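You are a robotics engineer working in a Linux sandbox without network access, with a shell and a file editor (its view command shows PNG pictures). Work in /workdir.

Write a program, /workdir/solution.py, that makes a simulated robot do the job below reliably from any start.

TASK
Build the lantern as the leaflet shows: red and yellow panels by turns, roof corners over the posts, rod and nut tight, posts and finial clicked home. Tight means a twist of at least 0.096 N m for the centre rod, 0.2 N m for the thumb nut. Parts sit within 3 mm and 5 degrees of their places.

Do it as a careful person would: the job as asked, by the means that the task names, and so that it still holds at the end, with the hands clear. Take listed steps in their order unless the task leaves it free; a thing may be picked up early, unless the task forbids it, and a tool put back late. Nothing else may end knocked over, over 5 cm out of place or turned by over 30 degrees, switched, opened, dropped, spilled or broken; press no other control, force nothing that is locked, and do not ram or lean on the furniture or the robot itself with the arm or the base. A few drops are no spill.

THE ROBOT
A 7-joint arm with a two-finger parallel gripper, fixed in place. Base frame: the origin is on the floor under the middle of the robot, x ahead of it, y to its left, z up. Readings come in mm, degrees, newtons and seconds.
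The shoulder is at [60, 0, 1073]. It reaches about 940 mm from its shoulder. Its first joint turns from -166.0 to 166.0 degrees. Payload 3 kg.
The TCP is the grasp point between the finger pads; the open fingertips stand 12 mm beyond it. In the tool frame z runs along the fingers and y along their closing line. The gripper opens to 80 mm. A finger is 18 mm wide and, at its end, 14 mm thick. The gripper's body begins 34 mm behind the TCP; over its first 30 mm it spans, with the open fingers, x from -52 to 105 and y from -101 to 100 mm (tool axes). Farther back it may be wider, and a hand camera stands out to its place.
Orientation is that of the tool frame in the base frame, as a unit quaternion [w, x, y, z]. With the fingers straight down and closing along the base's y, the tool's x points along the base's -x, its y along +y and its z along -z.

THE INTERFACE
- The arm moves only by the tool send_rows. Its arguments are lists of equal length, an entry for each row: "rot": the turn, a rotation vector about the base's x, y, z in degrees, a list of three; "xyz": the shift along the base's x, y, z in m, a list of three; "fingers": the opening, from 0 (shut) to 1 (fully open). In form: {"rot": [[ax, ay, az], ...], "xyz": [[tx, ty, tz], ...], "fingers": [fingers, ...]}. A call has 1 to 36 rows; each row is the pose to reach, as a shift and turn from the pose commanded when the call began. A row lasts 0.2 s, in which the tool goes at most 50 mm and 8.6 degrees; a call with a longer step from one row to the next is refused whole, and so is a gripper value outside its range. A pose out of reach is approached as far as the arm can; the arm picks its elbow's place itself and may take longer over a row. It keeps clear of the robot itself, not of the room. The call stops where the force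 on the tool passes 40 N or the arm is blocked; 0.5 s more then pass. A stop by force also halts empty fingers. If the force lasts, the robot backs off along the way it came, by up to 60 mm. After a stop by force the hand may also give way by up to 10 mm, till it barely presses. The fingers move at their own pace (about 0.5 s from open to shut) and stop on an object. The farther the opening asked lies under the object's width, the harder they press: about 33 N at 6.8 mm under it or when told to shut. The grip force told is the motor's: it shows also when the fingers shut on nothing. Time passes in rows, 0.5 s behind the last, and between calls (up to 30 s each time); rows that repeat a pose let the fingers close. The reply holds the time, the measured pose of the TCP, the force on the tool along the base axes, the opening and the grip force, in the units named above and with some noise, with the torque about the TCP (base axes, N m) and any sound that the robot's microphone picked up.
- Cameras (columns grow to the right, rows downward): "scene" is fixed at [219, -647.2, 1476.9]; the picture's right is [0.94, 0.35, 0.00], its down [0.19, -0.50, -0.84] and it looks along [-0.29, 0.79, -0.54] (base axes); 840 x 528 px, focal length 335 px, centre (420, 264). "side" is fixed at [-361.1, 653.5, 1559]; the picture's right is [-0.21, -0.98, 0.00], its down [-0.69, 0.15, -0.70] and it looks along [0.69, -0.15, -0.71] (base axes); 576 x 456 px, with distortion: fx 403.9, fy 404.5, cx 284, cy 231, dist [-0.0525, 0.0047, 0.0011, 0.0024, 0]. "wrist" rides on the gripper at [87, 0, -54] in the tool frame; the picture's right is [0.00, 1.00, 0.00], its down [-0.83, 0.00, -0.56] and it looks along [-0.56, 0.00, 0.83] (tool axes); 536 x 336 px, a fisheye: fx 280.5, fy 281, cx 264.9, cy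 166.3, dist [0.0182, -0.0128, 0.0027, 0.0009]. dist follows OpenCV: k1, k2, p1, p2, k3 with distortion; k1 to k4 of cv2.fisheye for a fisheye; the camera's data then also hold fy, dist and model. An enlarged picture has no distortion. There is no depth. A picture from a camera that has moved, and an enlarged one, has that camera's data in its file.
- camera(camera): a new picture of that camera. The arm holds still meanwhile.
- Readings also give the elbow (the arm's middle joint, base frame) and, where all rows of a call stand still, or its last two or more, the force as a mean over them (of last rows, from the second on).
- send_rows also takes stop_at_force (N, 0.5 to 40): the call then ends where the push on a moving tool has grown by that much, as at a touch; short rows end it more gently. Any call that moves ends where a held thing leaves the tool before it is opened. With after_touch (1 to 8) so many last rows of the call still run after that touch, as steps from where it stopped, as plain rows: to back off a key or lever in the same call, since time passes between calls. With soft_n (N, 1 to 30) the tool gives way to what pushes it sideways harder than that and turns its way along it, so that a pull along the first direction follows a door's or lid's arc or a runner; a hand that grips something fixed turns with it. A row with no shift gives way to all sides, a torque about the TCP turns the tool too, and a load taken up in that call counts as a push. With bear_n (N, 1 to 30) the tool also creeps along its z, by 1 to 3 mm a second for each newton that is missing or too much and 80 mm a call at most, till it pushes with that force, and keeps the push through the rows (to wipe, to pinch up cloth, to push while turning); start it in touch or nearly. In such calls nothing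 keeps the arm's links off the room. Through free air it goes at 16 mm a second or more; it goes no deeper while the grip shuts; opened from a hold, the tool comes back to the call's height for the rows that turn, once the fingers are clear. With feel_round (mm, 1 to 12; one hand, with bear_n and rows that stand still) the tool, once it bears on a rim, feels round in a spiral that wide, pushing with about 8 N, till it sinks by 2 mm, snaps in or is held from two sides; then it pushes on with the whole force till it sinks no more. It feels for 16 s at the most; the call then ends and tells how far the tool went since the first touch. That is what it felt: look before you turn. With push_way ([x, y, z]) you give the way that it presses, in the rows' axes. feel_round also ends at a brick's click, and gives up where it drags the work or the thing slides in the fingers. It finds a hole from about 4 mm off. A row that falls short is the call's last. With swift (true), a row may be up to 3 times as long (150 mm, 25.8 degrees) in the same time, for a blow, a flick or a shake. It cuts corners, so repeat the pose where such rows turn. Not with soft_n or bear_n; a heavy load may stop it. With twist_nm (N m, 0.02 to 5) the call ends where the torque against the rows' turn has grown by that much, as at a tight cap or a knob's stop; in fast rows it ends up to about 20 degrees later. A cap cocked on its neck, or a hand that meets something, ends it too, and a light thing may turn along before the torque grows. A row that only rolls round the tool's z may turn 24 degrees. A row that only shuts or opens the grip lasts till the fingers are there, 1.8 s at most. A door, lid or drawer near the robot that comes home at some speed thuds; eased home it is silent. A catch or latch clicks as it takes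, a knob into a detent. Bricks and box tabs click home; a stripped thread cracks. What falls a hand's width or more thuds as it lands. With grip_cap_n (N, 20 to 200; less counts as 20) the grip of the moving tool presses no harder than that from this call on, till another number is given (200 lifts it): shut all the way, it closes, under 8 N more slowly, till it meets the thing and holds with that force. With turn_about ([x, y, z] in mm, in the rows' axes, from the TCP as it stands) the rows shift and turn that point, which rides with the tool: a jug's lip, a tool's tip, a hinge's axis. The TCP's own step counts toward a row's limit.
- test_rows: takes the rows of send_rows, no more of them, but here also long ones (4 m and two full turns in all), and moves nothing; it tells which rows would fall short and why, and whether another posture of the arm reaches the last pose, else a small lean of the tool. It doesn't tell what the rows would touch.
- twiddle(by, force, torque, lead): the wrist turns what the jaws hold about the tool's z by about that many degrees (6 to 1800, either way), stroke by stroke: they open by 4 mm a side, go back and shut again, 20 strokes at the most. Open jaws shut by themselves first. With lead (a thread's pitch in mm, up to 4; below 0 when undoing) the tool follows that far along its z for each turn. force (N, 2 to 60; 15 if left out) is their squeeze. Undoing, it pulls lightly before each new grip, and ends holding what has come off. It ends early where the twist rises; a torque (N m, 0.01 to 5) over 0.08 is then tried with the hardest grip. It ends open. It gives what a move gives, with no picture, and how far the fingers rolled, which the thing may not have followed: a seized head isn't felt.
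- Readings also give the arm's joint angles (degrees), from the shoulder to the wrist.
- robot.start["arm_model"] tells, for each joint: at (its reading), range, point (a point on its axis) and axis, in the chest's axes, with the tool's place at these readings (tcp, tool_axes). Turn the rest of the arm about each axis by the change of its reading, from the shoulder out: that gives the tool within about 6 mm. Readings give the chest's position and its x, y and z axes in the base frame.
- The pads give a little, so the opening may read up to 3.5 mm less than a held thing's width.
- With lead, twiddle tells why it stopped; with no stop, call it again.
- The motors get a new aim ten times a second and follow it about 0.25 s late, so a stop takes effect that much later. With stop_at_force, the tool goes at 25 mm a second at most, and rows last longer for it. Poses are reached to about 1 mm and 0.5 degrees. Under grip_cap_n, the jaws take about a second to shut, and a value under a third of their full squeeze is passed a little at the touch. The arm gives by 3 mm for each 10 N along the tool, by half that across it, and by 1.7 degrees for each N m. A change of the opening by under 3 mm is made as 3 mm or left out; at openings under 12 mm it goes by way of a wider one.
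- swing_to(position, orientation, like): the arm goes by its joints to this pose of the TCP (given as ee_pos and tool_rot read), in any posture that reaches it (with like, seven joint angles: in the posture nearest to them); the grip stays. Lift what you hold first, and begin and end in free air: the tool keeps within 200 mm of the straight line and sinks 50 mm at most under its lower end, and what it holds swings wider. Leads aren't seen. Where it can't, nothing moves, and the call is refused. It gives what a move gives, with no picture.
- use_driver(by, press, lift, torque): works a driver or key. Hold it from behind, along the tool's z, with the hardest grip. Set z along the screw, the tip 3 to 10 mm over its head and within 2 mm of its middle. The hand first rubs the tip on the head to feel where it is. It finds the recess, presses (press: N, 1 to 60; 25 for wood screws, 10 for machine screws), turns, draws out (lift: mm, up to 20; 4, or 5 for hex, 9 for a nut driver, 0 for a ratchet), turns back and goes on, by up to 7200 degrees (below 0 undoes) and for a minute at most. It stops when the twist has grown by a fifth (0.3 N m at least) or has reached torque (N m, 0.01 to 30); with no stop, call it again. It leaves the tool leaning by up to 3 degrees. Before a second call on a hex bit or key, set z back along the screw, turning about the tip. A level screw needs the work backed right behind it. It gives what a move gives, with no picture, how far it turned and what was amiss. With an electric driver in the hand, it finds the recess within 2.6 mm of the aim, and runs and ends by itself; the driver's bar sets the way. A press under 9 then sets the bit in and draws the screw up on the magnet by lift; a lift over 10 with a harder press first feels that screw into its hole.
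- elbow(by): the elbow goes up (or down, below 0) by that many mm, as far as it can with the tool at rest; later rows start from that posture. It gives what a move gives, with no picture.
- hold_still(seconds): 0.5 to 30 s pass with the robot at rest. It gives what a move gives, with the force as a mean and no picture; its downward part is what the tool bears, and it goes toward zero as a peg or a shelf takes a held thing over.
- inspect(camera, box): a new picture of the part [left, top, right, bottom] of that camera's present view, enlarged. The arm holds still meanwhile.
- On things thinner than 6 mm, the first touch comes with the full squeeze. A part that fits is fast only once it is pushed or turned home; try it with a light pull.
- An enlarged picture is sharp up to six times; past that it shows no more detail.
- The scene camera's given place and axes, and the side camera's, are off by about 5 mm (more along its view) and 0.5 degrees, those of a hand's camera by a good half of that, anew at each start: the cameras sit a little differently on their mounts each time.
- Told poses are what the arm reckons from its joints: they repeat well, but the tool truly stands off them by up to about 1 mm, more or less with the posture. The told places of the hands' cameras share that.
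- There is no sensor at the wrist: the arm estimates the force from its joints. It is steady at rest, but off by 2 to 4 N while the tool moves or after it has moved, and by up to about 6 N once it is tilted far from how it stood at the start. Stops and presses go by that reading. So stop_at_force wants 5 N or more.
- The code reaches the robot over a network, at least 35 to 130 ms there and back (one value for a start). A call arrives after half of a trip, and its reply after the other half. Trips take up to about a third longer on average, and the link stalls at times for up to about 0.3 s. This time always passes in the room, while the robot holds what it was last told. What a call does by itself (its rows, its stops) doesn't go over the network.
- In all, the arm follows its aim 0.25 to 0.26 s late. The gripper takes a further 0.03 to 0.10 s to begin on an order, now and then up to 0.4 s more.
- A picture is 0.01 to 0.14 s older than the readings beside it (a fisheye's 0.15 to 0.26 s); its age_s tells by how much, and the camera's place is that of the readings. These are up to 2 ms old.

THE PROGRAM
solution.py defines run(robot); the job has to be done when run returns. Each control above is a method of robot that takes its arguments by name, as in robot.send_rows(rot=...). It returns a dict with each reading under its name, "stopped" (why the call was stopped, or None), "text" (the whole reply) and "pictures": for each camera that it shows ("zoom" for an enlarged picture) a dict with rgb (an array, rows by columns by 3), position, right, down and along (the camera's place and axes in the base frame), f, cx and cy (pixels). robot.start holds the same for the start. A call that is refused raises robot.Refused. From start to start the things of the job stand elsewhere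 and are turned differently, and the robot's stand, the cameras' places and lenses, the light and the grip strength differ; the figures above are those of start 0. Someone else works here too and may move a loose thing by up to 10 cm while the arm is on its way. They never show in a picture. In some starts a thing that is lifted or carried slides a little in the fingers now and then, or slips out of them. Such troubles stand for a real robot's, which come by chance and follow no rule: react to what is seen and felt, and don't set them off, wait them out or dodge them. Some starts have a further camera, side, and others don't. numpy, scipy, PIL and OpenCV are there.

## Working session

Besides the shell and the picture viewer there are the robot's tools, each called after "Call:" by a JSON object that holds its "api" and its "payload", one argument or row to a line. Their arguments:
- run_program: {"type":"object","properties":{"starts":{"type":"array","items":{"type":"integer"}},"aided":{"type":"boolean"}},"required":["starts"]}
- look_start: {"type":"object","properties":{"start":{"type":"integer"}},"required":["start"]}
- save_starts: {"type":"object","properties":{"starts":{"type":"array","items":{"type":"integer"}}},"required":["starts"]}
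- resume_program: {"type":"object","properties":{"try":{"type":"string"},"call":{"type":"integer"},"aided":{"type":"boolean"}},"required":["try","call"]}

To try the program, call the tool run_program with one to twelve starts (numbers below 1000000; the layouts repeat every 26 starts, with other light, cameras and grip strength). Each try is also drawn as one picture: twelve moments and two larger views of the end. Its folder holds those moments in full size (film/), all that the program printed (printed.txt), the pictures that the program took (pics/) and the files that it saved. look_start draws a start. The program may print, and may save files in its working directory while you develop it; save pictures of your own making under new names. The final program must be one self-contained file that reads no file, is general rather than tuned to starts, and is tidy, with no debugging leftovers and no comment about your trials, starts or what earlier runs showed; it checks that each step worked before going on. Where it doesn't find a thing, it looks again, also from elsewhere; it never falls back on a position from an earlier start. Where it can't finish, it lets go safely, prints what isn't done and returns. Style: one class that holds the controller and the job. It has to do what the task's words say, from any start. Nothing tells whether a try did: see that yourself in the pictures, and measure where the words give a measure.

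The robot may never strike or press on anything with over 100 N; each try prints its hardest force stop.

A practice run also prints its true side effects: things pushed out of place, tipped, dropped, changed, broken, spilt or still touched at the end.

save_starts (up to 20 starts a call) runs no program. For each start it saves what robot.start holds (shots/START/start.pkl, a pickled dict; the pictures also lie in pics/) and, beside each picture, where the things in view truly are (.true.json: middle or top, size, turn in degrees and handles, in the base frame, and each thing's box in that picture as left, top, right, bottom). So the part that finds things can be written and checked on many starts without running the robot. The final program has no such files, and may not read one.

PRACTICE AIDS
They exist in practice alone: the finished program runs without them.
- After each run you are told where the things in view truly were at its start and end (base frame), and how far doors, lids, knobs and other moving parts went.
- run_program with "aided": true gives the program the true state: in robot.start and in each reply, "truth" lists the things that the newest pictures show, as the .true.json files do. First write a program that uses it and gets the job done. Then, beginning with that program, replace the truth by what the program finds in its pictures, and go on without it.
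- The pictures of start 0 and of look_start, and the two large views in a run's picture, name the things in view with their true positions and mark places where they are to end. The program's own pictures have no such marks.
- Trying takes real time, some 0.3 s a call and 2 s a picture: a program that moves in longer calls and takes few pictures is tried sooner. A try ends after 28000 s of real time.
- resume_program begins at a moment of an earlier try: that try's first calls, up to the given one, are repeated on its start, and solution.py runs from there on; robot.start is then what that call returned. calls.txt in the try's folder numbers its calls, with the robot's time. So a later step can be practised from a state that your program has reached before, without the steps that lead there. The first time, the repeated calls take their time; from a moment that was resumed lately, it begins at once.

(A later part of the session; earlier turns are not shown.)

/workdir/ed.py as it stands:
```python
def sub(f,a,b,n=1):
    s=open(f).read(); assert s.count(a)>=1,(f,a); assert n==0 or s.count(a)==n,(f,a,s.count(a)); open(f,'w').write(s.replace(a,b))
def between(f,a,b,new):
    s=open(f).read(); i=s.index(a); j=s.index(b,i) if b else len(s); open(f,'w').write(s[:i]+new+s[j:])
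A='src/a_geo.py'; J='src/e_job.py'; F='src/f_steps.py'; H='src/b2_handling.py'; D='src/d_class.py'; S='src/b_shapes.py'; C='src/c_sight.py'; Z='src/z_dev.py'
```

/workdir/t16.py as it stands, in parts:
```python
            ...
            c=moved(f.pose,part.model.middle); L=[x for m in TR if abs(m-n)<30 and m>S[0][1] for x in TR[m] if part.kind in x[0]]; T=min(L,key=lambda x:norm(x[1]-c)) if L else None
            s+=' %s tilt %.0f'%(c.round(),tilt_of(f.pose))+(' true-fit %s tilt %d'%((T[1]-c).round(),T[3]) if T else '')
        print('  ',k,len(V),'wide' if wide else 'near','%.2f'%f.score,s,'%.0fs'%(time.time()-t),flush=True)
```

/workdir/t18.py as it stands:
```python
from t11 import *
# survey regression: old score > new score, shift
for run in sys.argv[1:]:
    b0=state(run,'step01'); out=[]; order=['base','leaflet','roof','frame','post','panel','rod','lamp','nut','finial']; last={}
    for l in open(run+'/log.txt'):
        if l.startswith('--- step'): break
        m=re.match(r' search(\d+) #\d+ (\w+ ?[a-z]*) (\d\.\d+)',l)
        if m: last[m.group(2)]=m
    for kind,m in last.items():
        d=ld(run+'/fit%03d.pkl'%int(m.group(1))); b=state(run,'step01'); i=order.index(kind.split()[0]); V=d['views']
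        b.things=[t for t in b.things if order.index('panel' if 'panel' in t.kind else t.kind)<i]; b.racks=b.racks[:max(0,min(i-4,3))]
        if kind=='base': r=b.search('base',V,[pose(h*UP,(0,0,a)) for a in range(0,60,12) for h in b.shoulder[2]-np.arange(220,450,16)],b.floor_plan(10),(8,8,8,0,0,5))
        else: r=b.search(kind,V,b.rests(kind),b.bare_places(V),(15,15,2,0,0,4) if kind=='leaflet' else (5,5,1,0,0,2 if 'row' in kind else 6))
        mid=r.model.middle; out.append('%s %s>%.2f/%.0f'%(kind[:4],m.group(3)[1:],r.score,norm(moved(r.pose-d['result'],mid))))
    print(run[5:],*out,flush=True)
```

```bash
cd /workdir
for s in 50 51 37 52; do echo "=== $s"; awk '/^--- step/{print; n=0} /DEV DROP/{print} /settle/{if(n++<5)print} /put down|GAVE|picked|UNWOUND|held q/{print}' runs/041_start$s/log.txt | sed 's/ d \[[^]]*\]//; s/seen [0-9.]* //; s/settle [0-9]* of [0-9. ]*true/true/; s/  */ /g; s/ at \[.*//; s/ | [^]]*\]/]/; s/ yaw.*//; s/foot \[[^]]*\] first [0-9.]*//' | cut -c1-100 | awk '/^--- step/{k=$3} k!=3' | awk '{printf "%s%s", (/^---/?"\n":" ;"), $0}' | sed 's/true-fit //g; s/red panel\|yellow panel/P/g; s/ #[0-9]*//g' | cut -c1-900; echo; done; grep "short" runs/041_start37/log.txt | grep -v test_rows | head -3 | cut -c1-220
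```

```text
=== 50

--- step 1 rod ; picked w 7.6 g 36 ;!! DEV DROP rod from [159.2 588.7 947.7] ; fit26 rod q=0.58 [-32.9 79. 0.7] tilt 90/90.1 ; joints [-10, 18, 92, 132, -27, 26, 6] UNWOUND [80, -32, 2, 137, 1, 71, -1] ; fit30 rod q=0.68 [-33.3 79.6 0.3] tilt 90/90.3 ; fit34 rod q=0.64 [-33.2 78.7 1.5] tilt 90/90.1 ;!! GAVE UP rod 'enough'
--- step 2 lamp ; fit37 lamp q=0.83 [-0.2 0.4 -0.3] tilt 0/0.2 ; picked w 35.1 g 36 ;!! DEV DROP lamp from [538.0 183.2 898.8] ; fit48 lamp q=0.87 [ 0.2 0.5 -0.3] tilt 91/90.5 ; joints [-90, 5, 106, 152, 6, 6, -20] UNWOUND [16, -32, 0, 137, 0, 70, 0] ; fit53 lamp q=0.82 [ 0.2 0.5 -0.4] tilt 91/90.3 ; fit58 lamp q=0.83 [ 0.2 0.3 -0. ] tilt 91/91.1 ;!! GAVE UP lamp 'enough'
--- step 4 P ; picked w 4.0 g 36 ;!! DEV DROP P from [337.4 408.0 1003.2] ; fit91 P q=0.94 [-0.2 -0.3 0.5] tilt 90/90.0 ; joints [-22, 9, 77, 140, -8, 14, -8] UNWOUND [56, -32, 1, 136, 0, 71, 0] ; fit95 P q=0.83 [-0.1 -0.2 0. ] tilt 90/90.0 ; fit99 P q=0.96 [-0.1 -0.2 0.4] tilt 90/90.0 ;!! GAVE UP P 'enough'
--- step 5 P ; picked w 4.0 g 36 ;!! DEV DROP P from [295.6 347.8 1021.8] ; fit134 P q=0.45 [-229.3 -199. 3.5] tilt 0/67.7 ; fit148 P q=0.89 [ 0.4 -0.1 0.2] tilt 90/90.0 ; picked w 54.7 g 36 ; fit150 P held q=0.95  [ 0.6 -0.4 1.9] tilt 180/0.6 ; put down [313.0 291.6 739.9] [ 62. 16. -75.] ; fit154 P q=0.84 [0.2 0.3 0.4] tilt 180/0.1 ; picked w 4.0 g 36 ; fit157 P held q=0.98  [ 0.4 -0.2 0.5] tilt 141/39.2

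=== 51

--- step 1 rod ; joints [-91, 43, 129, 127, -34, 80, 28] UNWOUND [21, -32, 1, 136, 0, 70, 0] ; picked w 7.5 g 43 ;!! DEV DROP rod from [211.1 628.2 948.4] ; fit26 rod q=0.86 [-1. -0.8 0.2] tilt 90/90.0 ; fit30 rod q=0.76 [-0.3 -0.7 -0.1] tilt 90/90.1 ; fit34 rod q=0.82 [-0.9 -1.3 1.1] tilt 90/90.1 ;!! GAVE UP rod 'enough'
--- step 2 lamp ; fit37 lamp q=0.79 [-0.9 0.1 -1.2] tilt 0/0.2 ; picked w 35.0 g 42 ;!! DEV DROP lamp from [599.5 197.6 918.7] ; fit48 lamp q=0.93 [-0.5 0.7 -1.1] tilt 91/90.9 ; fit54 lamp q=0.91 [-0.8 0.2 -1.1] tilt 91/90.8 ; joints [104, 47, -83, 136, 74, 33, -27] UNWOUND [15, -32, 0, 136, 0, 71, 0] ; fit59 lamp q=0.77 [-0.8 0.7 -1.2] tilt 91/90.3 ;!! GAVE UP lamp 'enough'
--- step 4 P ; picked w 4.0 g 43 ;!! DEV DROP P from [427.4 425.2 1001.8] ; joints [-20, 17, 72, 136, -30, 17, 8] UNWOUND [54, -32, 1, 136, 1, 71, -1] ; fit138 P q=0.80 [-1.2 -0.4 0.1] tilt 90/90.1 ; picked w 54.7 g 43 ; put down [309.4 338.0 742.4] [-0. 0. 47.] ; fit143 P q=0.87 [-1.1 -0.7 -0. ] tilt 87/87.1 ; picked w 54.7 g 43 ; fit145 P held q=0.99  [-0. 0.2 -0.2] tilt 0/0.6 ; put down [321.8 370.9 740.4] [64. 1. 91.] ; fit149 P q=0.90 [-0.9 -0.7 -0.3] tilt 0/0.2 ; picked w 4.0 g 43 ; fit152 P held q=0.92  [-1.4 -0.5 -0.1] tilt 9/8.7
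--- step 5 P ; picked w 4.0 g 43 ;!! DEV DROP P from [536.0 316.2 1006.2] ; fit164 P q=0.91 [-0.7 0. 0.2] tilt 90/90.1 ; picked w 55.0 g 43 ; put down [309.4 338.0 742.4] [12. -9. 55.] ; fit169 P q=0.86 [-0.9 -0.5 -0.2] tilt 93/93.0 ; picked w 54.7 g 43 ; fit171 P held q=0.98  [ 0.2 -0. -0.5] tilt 179/0.8 ; put down [321.8 370.9 740.4] [64. 1. 90.] ; fit180 P q=0.94 [-1. 0. -0.] tilt 94/94.2 ; picked w 54.9 g 43 ; fit182 P held q=0.93  [ 0.6 -0.2 -0.4] tilt 179/0.5 ; put down [321.8 370.9 740.4] [64. 0. 90.] ; fit191 P q=0.91 [-1. -0.7 -0.1] tilt 94/94.2 ; picked w 55.0 g 43 ; fit193 P held q=0.94  [0.5 0. 0.5] tilt 179/0.5 ; put down [321.8 370.9 740.4] [65. 2. 91.] ; joints [-48, 62, 74, 137, 0, 51, -109] UNWOUND [47, -32, 1, 136, 1, 71, -1] ; fit197 P q=0.84 [-0.9 -0.8 -0.1] tilt 180/0.1 ; picked w 4.0 g 43 ; fit200 P held q=1.00  [-0.4 -0.7 -0.8] tilt 141/38.9

=== 37

--- step 1 rod ; picked w 7.2 g 24 ;!! DEV DROP rod from [330.4 565.0 948.1] ; fit26 rod q=0.57 [-29.8 78. 6.3] tilt 90/90.1 ; fit30 rod q=0.57 [-28.9 82.1 0.3] tilt 90/89.8 ; fit34 rod q=0.62 [-29. 80.5 6.4] tilt 90/93.8 ;!! GAVE UP rod 'enough'
--- step 2 lamp ; fit37 lamp q=0.78 [-0.1 0.2 0.3] tilt 0/0.1 ; picked w 34.2 g 23 ;!! DEV DROP lamp from [661.7 159.4 952.5] ; fit48 lamp q=0.91 [-0.3 0.5 0.1] tilt 90/89.9 ; picked w 35.4 g 23 ; put down [400.9 362.6 758.6] [30. -6. 79.] ; fit53 lamp q=0.82 [ 0. 0.7 -0.4] tilt 91/91.0 ; picked w 33.3 g 23 ; fit56 lamp held q=0.97  [ 0.2 -0.2 0.5] tilt 70/70.1 ; fit58 lamp held q=0.97  [-0.6 0.4 -0.9] tilt 70/70.3 ; fit60 lamp held q=0.95  [-0.5 -0.1 0. ] tilt 70/70.0 ; put down [404.4 365.6 758.1] [-35. 10. 75.] ; fit65 lamp q=0.76 [0. 0.6 0.4] tilt 91/91.0 ; picked w 34.5 g 24 ; fit68 lamp held q=0.94  [ 0.2 -0.4 0.6] tilt 70/70.2
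--- step 4 P ; picked w 3.9 g 23 ;!! DEV DROP P from [487.2 341.9 1018.2] ; fit92 P q=0.89 [-0.7 -0.2 1. ] tilt 90/90.0 ; picked w 55.2 g 23 ; put down [558.9 266.6 741.6] [ 4. 14. -18.] ; fit97 P q=0.91 [-1. 0.2 1. ] tilt 90/90.0 ; picked w 54.9 g 23 ; fit99 P held q=0.97  [-1. 0.2 1.5] tilt 180/0.2 ; put down [406.0 356.7 739.6] [-63. 12. 78.] ;!! GAVE UP P 'enough'
--- step 5 P ;!! GAVE UP P 'enough'

=== 52

--- step 1 rod ; picked w 7.7 g 41 ;!! DEV DROP rod from [189.0 685.1 947.5] ; fit26 rod q=0.82 [-0.7 -0.1 0.2] tilt 0/0.1 ; picked w 7.7 g 41 ; fit29 rod held q=0.80  [-1. -0.2 -0.1] tilt 15/15.3 ; fit31 rod held q=0.83  [ 0.5 0.5 -0.1] tilt 0/0.3
--- step 2 lamp ; fit35 lamp q=0.90 [-0.5 0.2 -0.2] tilt 0/0.2 ; picked w 35.4 g 41 ;!! DEV DROP lamp from [527.5 296.4 1051.1] ; fit46 lamp q=0.84 [0.1 0.8 0.2] tilt 92/91.5 ; picked w 34.3 g 41 ; put down [297.1 412.4 758.9] [11. -9. 51.] ; fit51 lamp q=0.87 [-0.2 -0. -0.1] tilt 91/91.0 ; picked w 33.3 g 42 ; fit54 lamp held q=0.98  [-0.4 0.5 -0.1] tilt 70/70.4
--- step 4 P ; picked w 4.1 g 40 ;!! DEV DROP P from [409.1 412.5 975.4] ; fit106 P q=0.87 [-0.4 -0.4 0.2] tilt 110/70.4 ; picked w 55.1 g 41 ; fit108 P held q=0.81  [-0.6 1. 0.3] tilt 179/1.3 ; put down [318.5 419.6 739.9] [-73. 15. 78.] ; fit122 P q=0.92 [-0.1 0.1 0.4] tilt 90/90.0 ; picked w 54.7 g 41 ; fit124 P held q=0.95  [ 0.2 -1.6 0.4] tilt 0/0.4 ; put down [318.5 419.6 739.9] [64. 1. 91.] ; fit128 P q=0.89 [-0.6 -0.2 -0.1] tilt 90/89.6 ; picked w 54.7 g 41 ; put down [308.4 385.9 741.9] [ 0. -0. 54.] ; fit133 P q=0.83 [-0.6 0.2 0.3] tilt 90/90.0 ; picked w 54.6 g 41 ; fit135 P held q=0.96  [ 0.3 -0.6 0.4] tilt 1/0.5 ; put down [318.5 419.6 739.9] [64. 1. 91.] ; fit139 P q=0.90 [ 0.2 -0. 0.1] tilt 0/0.3 ; picked w 4.1 g 40 ; fit142 P held q=0.94  [-1.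 0.9 -0.3] tilt 39/39.0
--- step 5 P ; picked w 4.1 g 41 ;!! DEV DROP P from [393.0 402.3 1027.8] ; fit154 P q=0.90 [-0. -0.7 1. ] tilt 90/90.0 ; fit158 P q=0.95 [-0.1 -0.4 0.5] tilt 90/89.9 ; fit162 P q=0.81 [-0.3 0. 0.1] tilt 90/90.0 ;!! GAVE UP P 'enough'

   #150 send_rows {'stop_at_force': 12}: out of reach, approached as far as the arm can: row 13 (row 13: joint 6 at its end (1 is at the shoulder); short by 6.0 mm and 0.0 degrees)
   #166 send_rows {'stop_at_force': 12}: out of reach, approached as far as the arm can: row 13 (row 13: joint 6 at its end (1 is at the shoulder); short by 7.0 mm and 0.0 degrees)
   #182 send_rows {'stop_at_force': 12}: out of reach, approached as far as the arm can: row 13 (row 13: joint 6 at its end (1 is at the shoulder); short by 5.0 mm and 0.0 degrees)
```

```bash
cd /workdir && ls && wc -l src/*.py
```

```text
__pycache__
build.sh
cs.py
dbg.py
dev.py
ed.py
lantern.py
lay.py
lg
log.txt
m1.txt
m2.txt
mk.sh
mock.py
mock2.py
mont.py
p1.py
pf.py
pics
prof.py
runs
shots
show.py
sm
solution.py
src
src_mid
src_old
start0
t1.py
t10.py
t11.py
t12.py
t13.py
t14.py
t15.py
t16.py
t17.py
t18.py
t2.py
t3.py
t4.py
t5.py
t6.py
t7.py
t8.py
t9.py
v
vis.py
  150 src/a_geo.py
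   94 src/b2_handling.py
  157 src/b_shapes.py
  239 src/c_sight.py
  390 src/d_class.py
  255 src/e_job.py
  283 src/f_steps.py
    9 src/g_run.py
  162 src/z_dev.py
 1739 total
```

```bash
cd /workdir && cat src/d_class.py
```

```text
# ---------------------------------------------------------------- the robot and the job

FULL_STRETCH = 715.0
LEAST_RADIUS = 300.0
# What is looked for on the table, with the match that counts as a find. The hand keeps clear of the leaflet's stand.
LEAST_SCORE = {"leaflet": 0.45, "roof": 0.45, "frame": 0.45, "post row": 0.4, "panel row": 0.35,
               "rod": 0.4, "lamp": 0.45, "nut": 0.5, "finial": 0.5}


class LanternBuilder:
    """Drives the arm and builds the lantern. A step that goes wrong raises RuntimeError."""

    def __init__(self, robot):
        self.robot = robot
        self.shoulder = np.add(robot.start["chest position"], robot.start["arm_model"]["point"][1])
        self.mount = np.eye(4)
        self.cast = np.zeros(2)
        self.table = None
        self.base = None
        self.spots = []
        self.things = []
        self.racks = []
        self.held = None
        self.hold = None
        self.way = None
        self.origin = None
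        self.roof_grip = None
        self.clicked = False
        self.troubles = 0
        self.dice = np.random.default_rng(0)
        self.to_do = [kind for kind, seats in STEPS for _ in seats]
        self.read(robot.start)
        self.aim = self.tool
        self.opening = 80.0
        self.wide_view = self.view_of(robot.start["pictures"]["wrist"])

    # ------------------------------------------------------------ moving

    def read(self, reply):
        w, x, y, z = reply["tool_rot"]
        self.tool = pose(reply["ee_pos"], Rotation.from_quat([x, y, z, w]).as_rotvec(degrees=True))
        self.width, self.joints = reply["gripper_width"], reply["joint angles"]
        self.clicked = self.clicked or any(sound in (reply.get("heard") or "") for sound in ("snap", "click"))
        self.reply = reply
        return reply

    def rows(self, poses):
        return dict(rot=[turn_of(goal @ inv(self.aim)).tolist() for goal in poses],
                    xyz=[((goal - self.aim)[:3, 3] / 1000).tolist() for goal in poses],
                    fingers=[float(np.clip(self.opening / 80, 0, 1))] * len(poses))

    def send(self, poses, **options):
        """Sends the tool through the poses. False where it was stopped or fell short."""
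        for first in range(0, len(poses), 21):
            chunk = poses[first:first + 21]
            reply = self.read(self.robot.send_rows(**self.rows(chunk), **options))
            if reply["stopped"] or "short" in reply["text"]:
                self.aim = self.tool
                if self.held and "left the tool" in reply["text"]:
                    self.lose()
                return False
            self.aim = chunk[-1]
        return True

    def lose(self):
        """Notes that the held part has gone from the fingers; it is taken to be right below them."""
        part, self.held, where = self.held, None, self.tool @ self.hold
        part.pose = raised(where, self.table + TRAY_HEIGHT - moved(where, part.model.skin)[:, 2].min())
        self.opening = self.way.width + 10
        raise RuntimeError(f"the {part.kind} slipped out of the fingers")

    def posture(self, tool):
        """The tool's turn about the vertical from straight ahead of the arm, and its lean."""
        relative = spin(-bearing(tool[:3, 3] - self.shoulder)) @ tool @ inv(hand_pose((0, 0, 0)))
        *_, z, w = Rotation.from_matrix(relative[:3, :3]).as_quat()
        yaw = (2 * np.degrees(np.arctan2(z, w)) + 135) % 360 - 135
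        return np.array([*turn_of(relative @ spin(-yaw))[:2], yaw])

    def path(self, start, goal, step=40.0, turn_step=7.0):
        """Poses along a straight line, turning the way that keeps the last joint in its range."""
        first, last = self.posture(start), self.posture(goal)
        way = (goal - start)[:3, 3]
        line_points = start[:3, 3] - self.shoulder + np.linspace(0, 1, 11)[:, None] * way
        sweep = 10 * np.abs(np.diff(bearing(line_points.T))).max()
        count = int(max(norm(way) / step, (norm(last - first) + sweep) / turn_step)) + 1
        poses = []
        for share in np.arange(1, count + 1) / count:
            at, (*lean, yaw) = start[:3, 3] + share * way, first + share * (last - first)
            poses.append(pose(at, (0, 0, bearing(at - self.shoulder))) @ pose(turn=(*lean, 0)) @ hand_pose((0, 0, 0), yaw))
        return poses

    def move(self, goal, step=40.0, **options):
        return self.send(self.path(self.aim, goal, step) + [goal], **options)

    def grip(self, opening):
        self.opening = opening
        self.send([self.aim] * 4)

    def unwind(self):
        """Over many moves the shoulder's joints wind up against each other; this swings them back, high up."""
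        if abs(self.joints[2]) > 70:
            azimuth = bearing(self.tool[:3, 3] - self.shoulder)
            self.travel(self.high_pose(azimuth))
            x, y, z, w = Rotation.from_matrix(self.aim[:3, :3]).as_quat()
            self.read(self.robot.swing_to(position=self.aim[:3, 3].tolist(), orientation=[w, x, y, z],
                                          like=[azimuth, -15, 0, 120, 0, 75, 0]))
            self.aim = self.tool

    def stretch(self, tool):
        """How far the wrist is from the shoulder."""
        arm = (tool[:3, 3] - self.shoulder) @ tool[:3, :3]
        return np.hypot(arm[2] - 207, norm(arm[:2]) - 88)

    def cramped(self, tool):
        """Whether the wrist is too near the robot's own column."""
        return norm((moved(tool, -207 * UP) - self.shoulder)[:2]) < LEAST_RADIUS

    def in_reach(self, tool):
        """The pose, drawn toward the robot or away from it as far as the arm needs."""
        outward = 3 * heading(bearing(tool[:3, 3] - self.shoulder))
        while self.stretch(tool) > FULL_STRETCH and norm(tool[:2, 3] - self.shoulder[:2]) > 400:
            tool = pose(-outward) @ tool
        while self.cramped(tool):
            tool = pose(outward) @ tool
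        return tool

    def can_pass(self, waypoints):
        """Whether the arm's joints can follow the waypoints from where it is."""
        poses = [step for start, goal in zip([self.aim, *waypoints], waypoints)
                 for step in self.path(start, goal, 400, 60)]
        return "would fall short" not in self.robot.test_rows(**self.rows(poses[:36]))

    # ------------------------------------------------------------ keeping clear

    def solids(self, *without):
        """The racks and all things but those named and the one held."""
        things = [thing for thing in self.things if not any(thing is other for other in (*without, self.held))]
        return self.racks + [solid for thing in things for solid in placed(thing.pose, thing.model.solids)]

    @staticmethod
    def clearance(points, solids, ground):
        """How far the points keep from the solids and from the ground, up to 30 mm."""
        low, high = points.min(0) - 30, points.max(0) + 30
        least = min(30.0, low[2] + 30 - ground)
        for solid in solids:
            middle, extent = solid[0][:3, 3], np.abs(solid[0][:3, :3]) @ solid[1]
            if (middle + extent > low).all() and (middle - extent < high).all():
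                near = points[(np.abs(points - middle) < extent + 30).all(1)]
                least = min(least, distances(near, [solid]).min(initial=30))
        return least

    def above_things(self, tool):
        """The pose, raised as far as the empty hand needs to be well clear."""
        while self.clearance(moved(tool, hand_skin(80)), self.solids(), self.table) < 25:
            tool = self.in_reach(raised(tool, 15))
        return tool

    def route(self, goal):
        """Waypoints to the goal through free air: straight, or else over the things, as low as may be."""
        load = hand_skin(max(self.opening, self.width))
        if self.held:
            load = np.vstack([load, moved(self.hold, self.held.model.skin)])
        solids, ground = self.solids(), self.table + TRAY_HEIGHT

        def room(tool):
            return self.clearance(moved(tool, load), solids, ground)

        def clear(start, end, margin):
            return all(room(tool) >= margin for tool in self.path(start, end, 12))

        start = self.aim
        if clear(start, goal, 18):
            return [goal]
        for margin in (8, 2, -2):
            for height in np.arange(max(start[2, 3], goal[2, 3]), self.table + 520, 20):
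                up, over = (self.in_reach(raised(end, height - end[2, 3])) for end in (start, goal))
                if (min(room(up), room(over)) >= 18 and clear(start, up, min(margin, room(start) - 1))
                        and clear(over, goal, min(margin, room(goal) - 1)) and clear(up, over, 18)):
                    return [up, over, goal]
        raise RuntimeError("there is no clear way")

    def travel(self, goal):
        """Goes to the goal through free air. A held part goes down among other things by feel."""
        waypoints = self.route(goal) if self.table else [goal]
        if self.held and len(waypoints) > 1 and waypoints[-2][2, 3] > goal[2, 3] + 5:
            self.pass_through(waypoints[:-1])
            if not self.move(goal, 10, stop_at_force=12):
                raise RuntimeError(f"the {self.held.kind} met something")
        else:
            self.pass_through(waypoints)

    def pass_through(self, waypoints):
        goal = waypoints[-1]
        poses = [step for start, end in zip([self.aim, *waypoints], waypoints) for step in [*self.path(start, end), end]]
        if not self.send(poses + [goal]):
            raise RuntimeError("the arm did not get through")
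        if norm((self.tool - goal)[:3, 3]) > 1.5 or norm(turn_of(self.tool @ inv(goal))) > 1:
            self.aim = self.tool
            self.move(goal)

    def stances(self, part, where, grasp, rise, opening, best_yaw=20, slack=0):
        """The usable tool poses for a grasp of the part at a pose, as (cost, spin), best first."""
        solids, options = self.solids(part), []
        ground = min(moved(where, part.model.skin)[:, 2].min(), self.table + TRAY_HEIGHT)
        for angle in part.model.spins:
            tool = where @ spin(angle) @ grasp
            lean_side, lean_out, yaw = self.posture(tool)
            stretch = max(self.stretch(tool), self.stretch(raised(tool, rise))) - slack
            lean = np.hypot(lean_side, lean_out) - slack
            if stretch > FULL_STRETCH or lean > 80 or not -105 < yaw < 195 or (self.cramped(tool) and not slack):
                continue
            hand = moved(tool, hand_skin(opening))
            room = self.clearance(hand, solids, -np.inf) + slack
            for height in (25, 50, 80, 120):
                if self.troubles and room > 1.5:
                    room = min(room, self.clearance(hand + height * UP, solids, -np.inf) + slack)
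            arm_room = self.clearance(moved(tool, ARM_SKIN), [], ground) + slack
            if room > 1.5 and arm_room > 8 and moved(tool, skin(fingers(opening), 30))[:, 2].min() + slack > ground:
                cost = 40 / min(room, 15) + 40 / arm_room + 3 * ramp(stretch, 685, FULL_STRETCH) + abs(yaw - best_yaw) / 100
                options.append((cost, angle))
        return sorted(options)

    # ------------------------------------------------------------ looking

    def view_of(self, picture):
        axes = Rotation.from_matrix(np.stack([picture["right"], picture["down"], picture["along"]], 1))
        self.tool[:3, :3] = axes.as_matrix() @ LENS[:3, :3].T
        image = cv2.GaussianBlur(picture["rgb"].astype(np.float32), (0, 0), 0.8)
        return SimpleNamespace(
            tool=self.tool, camera=self.tool @ LENS @ self.mount, cast=self.cast, image=image, edges=edge_field(image),
            focal=np.array([picture["f"], picture.get("fy", picture["f"])]),
            centre=np.array([picture["cx"], picture["cy"]]) - 0.5,
            fisheye=picture["dist"] if picture.get("model") == "fisheye" else None,
            hand=placed(self.tool, fingers(self.width) + PALM[:1]))

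    def look(self):
        return self.view_of(self.robot.camera(camera="wrist")["pictures"]["wrist"])

    def look_at(self, points, margin=8.0):
        """An enlarged picture of the points, with a margin in mm."""
        wide = SimpleNamespace(**{**vars(self.wide_view), "camera": self.tool @ LENS @ self.mount})
        size = np.array(wide.image.shape[1::-1])
        pixels = np.clip(project(wide, points), 0, size)
        scale = wide.focal[0] / norm(points.mean(0) - wide.camera[:3, 3])
        span = int(max(np.ptp(pixels, axis=0).max() + 2 * margin * scale, 95 * scale, 60))
        if span > size.min():
            return self.look()
        corner = np.clip((pixels.min(0) + pixels.max(0) - span) / 2, 0, size - span).astype(int)
        reply = self.robot.inspect(camera="wrist", box=[*corner.tolist(), *(corner + span).tolist()])
        return self.view_of(reply["pictures"]["zoom"])

    def viewpoint(self, target, yaw, lean, distance):
        """The pose from which the camera has the target in the middle; yaw is from straight ahead."""
        tool = hand_pose(target, bearing(target - self.shoulder) + yaw, lean)
        return self.in_reach(tool @ pose(-moved(LENS, (0, -0.07 * distance, distance))))

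    def fit(self, views, thing, start, spread, parts=(), **options):
        """The pose near the start, in the views, of a thing or of a whole made of these parts."""
        others = self.solids(thing, *parts)
        if self.held and self.held is not thing:
            others += placed(self.tool @ self.hold, self.held.model.solids)
        return fit_outline(views, thing.model, start, spread, others=others, **options)

    def colour_maps(self, kind, views, without):
        """Where the views show the colour of a kind of thing, other than on things that are known."""
        colour = SHAPES[kind].colour
        alike = [thing for thing in self.things if thing is not without and thing.model.colour in colour
                 and (self.troubles or thing.kind != "leaflet")]
        return likeness(views, colour, [s for thing in alike for s in placed(thing.pose, thing.model.solids)])

    def search(self, kind, views, rests, places, spread, without=None):
        """The best match for a kind of thing in the views, resting in one of the ways at one of the places."""
        model, maps = SHAPES[kind], self.colour_maps(kind, views, without)
        best = SimpleNamespace(kind=kind, model=model, pose=None, seat=None, score=0.0)
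        for start in colour_places(maps, model, rests, places, 12):
            others = self.solids(without) + (placed(start, model.rack) if without is None else [])
            found = fit_outline(views, model, start, spread, pose(moved(start, model.middle)), others)
            inside, around = (colour_share(maps, moved(found.pose, p)) for p in (model.inside, model.around))
            score = found.support * (inside - 0.5 * around) * ramp(found.seen, 0.1, 0.35)
            if score > best.score:
                best.pose, best.score = found.pose, score
        return best

    def high_pose(self, azimuth, radius=400.0, lean=5.0):
        height = self.table + 430 if self.table else self.shoulder[2] + 100
        return hand_pose(self.shoulder * (1, 1, 0) + radius * heading(azimuth) + height * UP, azimuth, lean)

    def overview(self, *where):
        self.travel(self.high_pose(*where))
        return self.look()

    def floor_plan(self, step):
        """A grid of all places that the arm could get at."""
        places = grid(950, step)
        return places[norm(places, axis=1) > 330] + self.shoulder * (1, 1, 0)

    def table_places(self, views, centre, reach):
        """The places within reach of a point that the views show on the table top."""
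        places = self.floor_plan(4)
        places = places[norm(places[:, :2] - centre[:2], axis=1) < reach]
        circle = 40 * heading(np.arange(0, 360, 45)) + self.table * UP
        return places[colour_share(likeness(views, "warm"), places[:, None] + circle) > 0.35]

    def bare_places(self, views):
        """The places on the table top that no known thing covers."""
        places = self.table_places(views, self.base.pose[:3, 3], 640)
        things = [solid for thing in self.things for solid in placed(thing.pose, thing.model.solids)]
        return places[distances(places + (self.table + 12) * UP, things) > 0]

    def find_base(self):
        """Sweeps round from where the hand is till the base shows, and measures it."""
        self.things = []
        here = np.clip(np.round(bearing(self.tool[:3, 3] - self.shoulder) / 30) * 30, 0, 60)
        rests = [pose(height * UP, (0, 0, angle)) for angle in range(0, 60, 12)
                 for height in self.shoulder[2] - np.arange(220, 450, 16)]
        views = [self.overview(here)]
        for azimuth in sorted({30, 60, 0, 90, -30, -60} - {here}, key=lambda a: abs(a - (here + 35) / 2)):
            views.append(self.overview(azimuth))
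            base = self.search("base", views, rests, self.floor_plan(10), (8, 8, 8, 0, 0, 5))
            if base.score > 0.45:
                self.base, self.table, base.seat = base, base.pose[2, 3], np.eye(4)
                self.things.append(base)
                return self.calibrate()
        raise RuntimeError("the base was not found")

    def calibrate(self):
        """Looks at the base from all sides to learn how the camera sits on the hand."""
        views, top, mount = [], moved(self.base.pose, BASE_HEIGHT * UP), self.mount
        for yaw, lean in ((-90, 0), (0, -25), (0, 0), (0, 20), (90, 0), (180, 0)):
            self.travel(self.viewpoint(top, yaw, lean, 250 + 2 * max(lean, 0)))
            views.append(self.look_at(moved(self.base.pose, self.base.model.edges[:, :3])))
        for spread, slack, heights in (((5, 5, 5, 0, 0, 2), (2.5, 2.5, 2.5, 0.4, 0.4, 0.4), (0, -7, 7, -14, 14)),
                                       ((2, 2, 2, 0, 0, 1), (1, 1, 1, 0.3, 0.3, 0.3), (0,))):
            found = max((self.fit(views, self.base, raised(self.base.pose, height), spread, mount_spread=slack)
                         for height in heights), key=lambda found: found.support)
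            self.base.pose, mount = found.pose, mount @ found.mount
            for view in views:
                view.camera = view.camera @ found.mount
        if found.support < 0.78:
            raise RuntimeError("the base could not be measured")
        self.table, self.mount = self.base.pose[2, 3], mount
        self.spots = [pose(self.base.pose[:3, 3], (0, 0, self.ahead())) @ pose((-150, y, 0)) for y in (0, -45, 45, -90, 90)]

    def ahead(self):
        return bearing(self.base.pose[:3, 3] - self.shoulder)

    def table_view(self, side, lean=5.0):
        """A wide view of the table, from so many degrees beside the base."""
        distance = apart(self.base.pose, pose(self.shoulder))
        return self.overview(self.ahead() + side, distance - (180 - abs(side) if lean > 0 else 100), lean)

    def survey(self, kinds):
        """Finds the things of these kinds, with further views where one doesn't show."""
        views = [self.table_view(side) for side in (33, 0, -27)]
        if len(self.things) == 1:
            wood = project(views[1], moved(self.base.pose, self.base.model.inside * 0.5 + 20 * UP))
            self.cast[:] = np.clip(np.median(sample(tint(views[1].image), wood[None])[0], 0) - (0.45, 0.24), -0.12, 0.12)
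        further = [15, -15, 48, -42]
        for kind in kinds:
            spread = (15, 15, 2, 0, 0, 4) if kind == "leaflet" else (5, 5, 1, 0, 0, 2 if "row" in kind else 6)
            thing = self.search(kind, views, self.rests(kind), self.bare_places(views), spread)
            while thing.score < LEAST_SCORE[kind] and further:
                views.append(self.table_view(further.pop(0), -5))
                thing = self.search(kind, views, self.rests(kind), self.bare_places(views), spread)
            if thing.score >= LEAST_SCORE[kind]:
                self.racks += placed(thing.pose, thing.model.rack)
                self.things += self.unracked(thing, views) if "row" in kind else [thing]

    def rests(self, kind):
        """The ways in which a kind of thing is laid out."""
        tray = (self.table + TRAY_HEIGHT) * UP
        if kind == "leaflet":
            return [pose((self.table + 2) * UP, (0, 0, self.ahead() + a)) @ pose(turn=(0, -60, 0)) for a in range(-40, 41, 8)]
        if kind == "finial":
            lying = [pose(height * UP, (0, tilt, 0)) @ pose(-SHAPES[kind].middle) for tilt, height in ((83, 11), (60, 8.3))]
            return [pose(tray)] + [pose(tray, (0, 0, angle)) @ rest for angle in range(0, 360, 30) for rest in lying]
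        spins = SHAPES[kind].spins
        angles = self.ahead() + np.arange(-30, 31, 3) if "row" in kind else [0] if spins is ROUND else range(0, spins[1], 6)
        return [pose(tray + (6.5 if kind == "frame" else 0) * UP, (0, 0, angle)) for angle in angles]

    def unracked(self, row, views):
        """The six parts of a row."""
        parts = []
        for place in ROW:
            kind, where = "post", row.pose @ pose(place)
            if row.kind == "panel row":
                top = moved(where, [(x, 0, z) for x in range(-20, 21, 8) for z in (120, 125, 130)])
                kind = max(("red", "yellow"), key=lambda colour: colour_share(likeness(views, colour), top)) + " panel"
            parts.append(SimpleNamespace(kind=kind, model=SHAPES[kind], pose=where, seat=None))
        return parts
```

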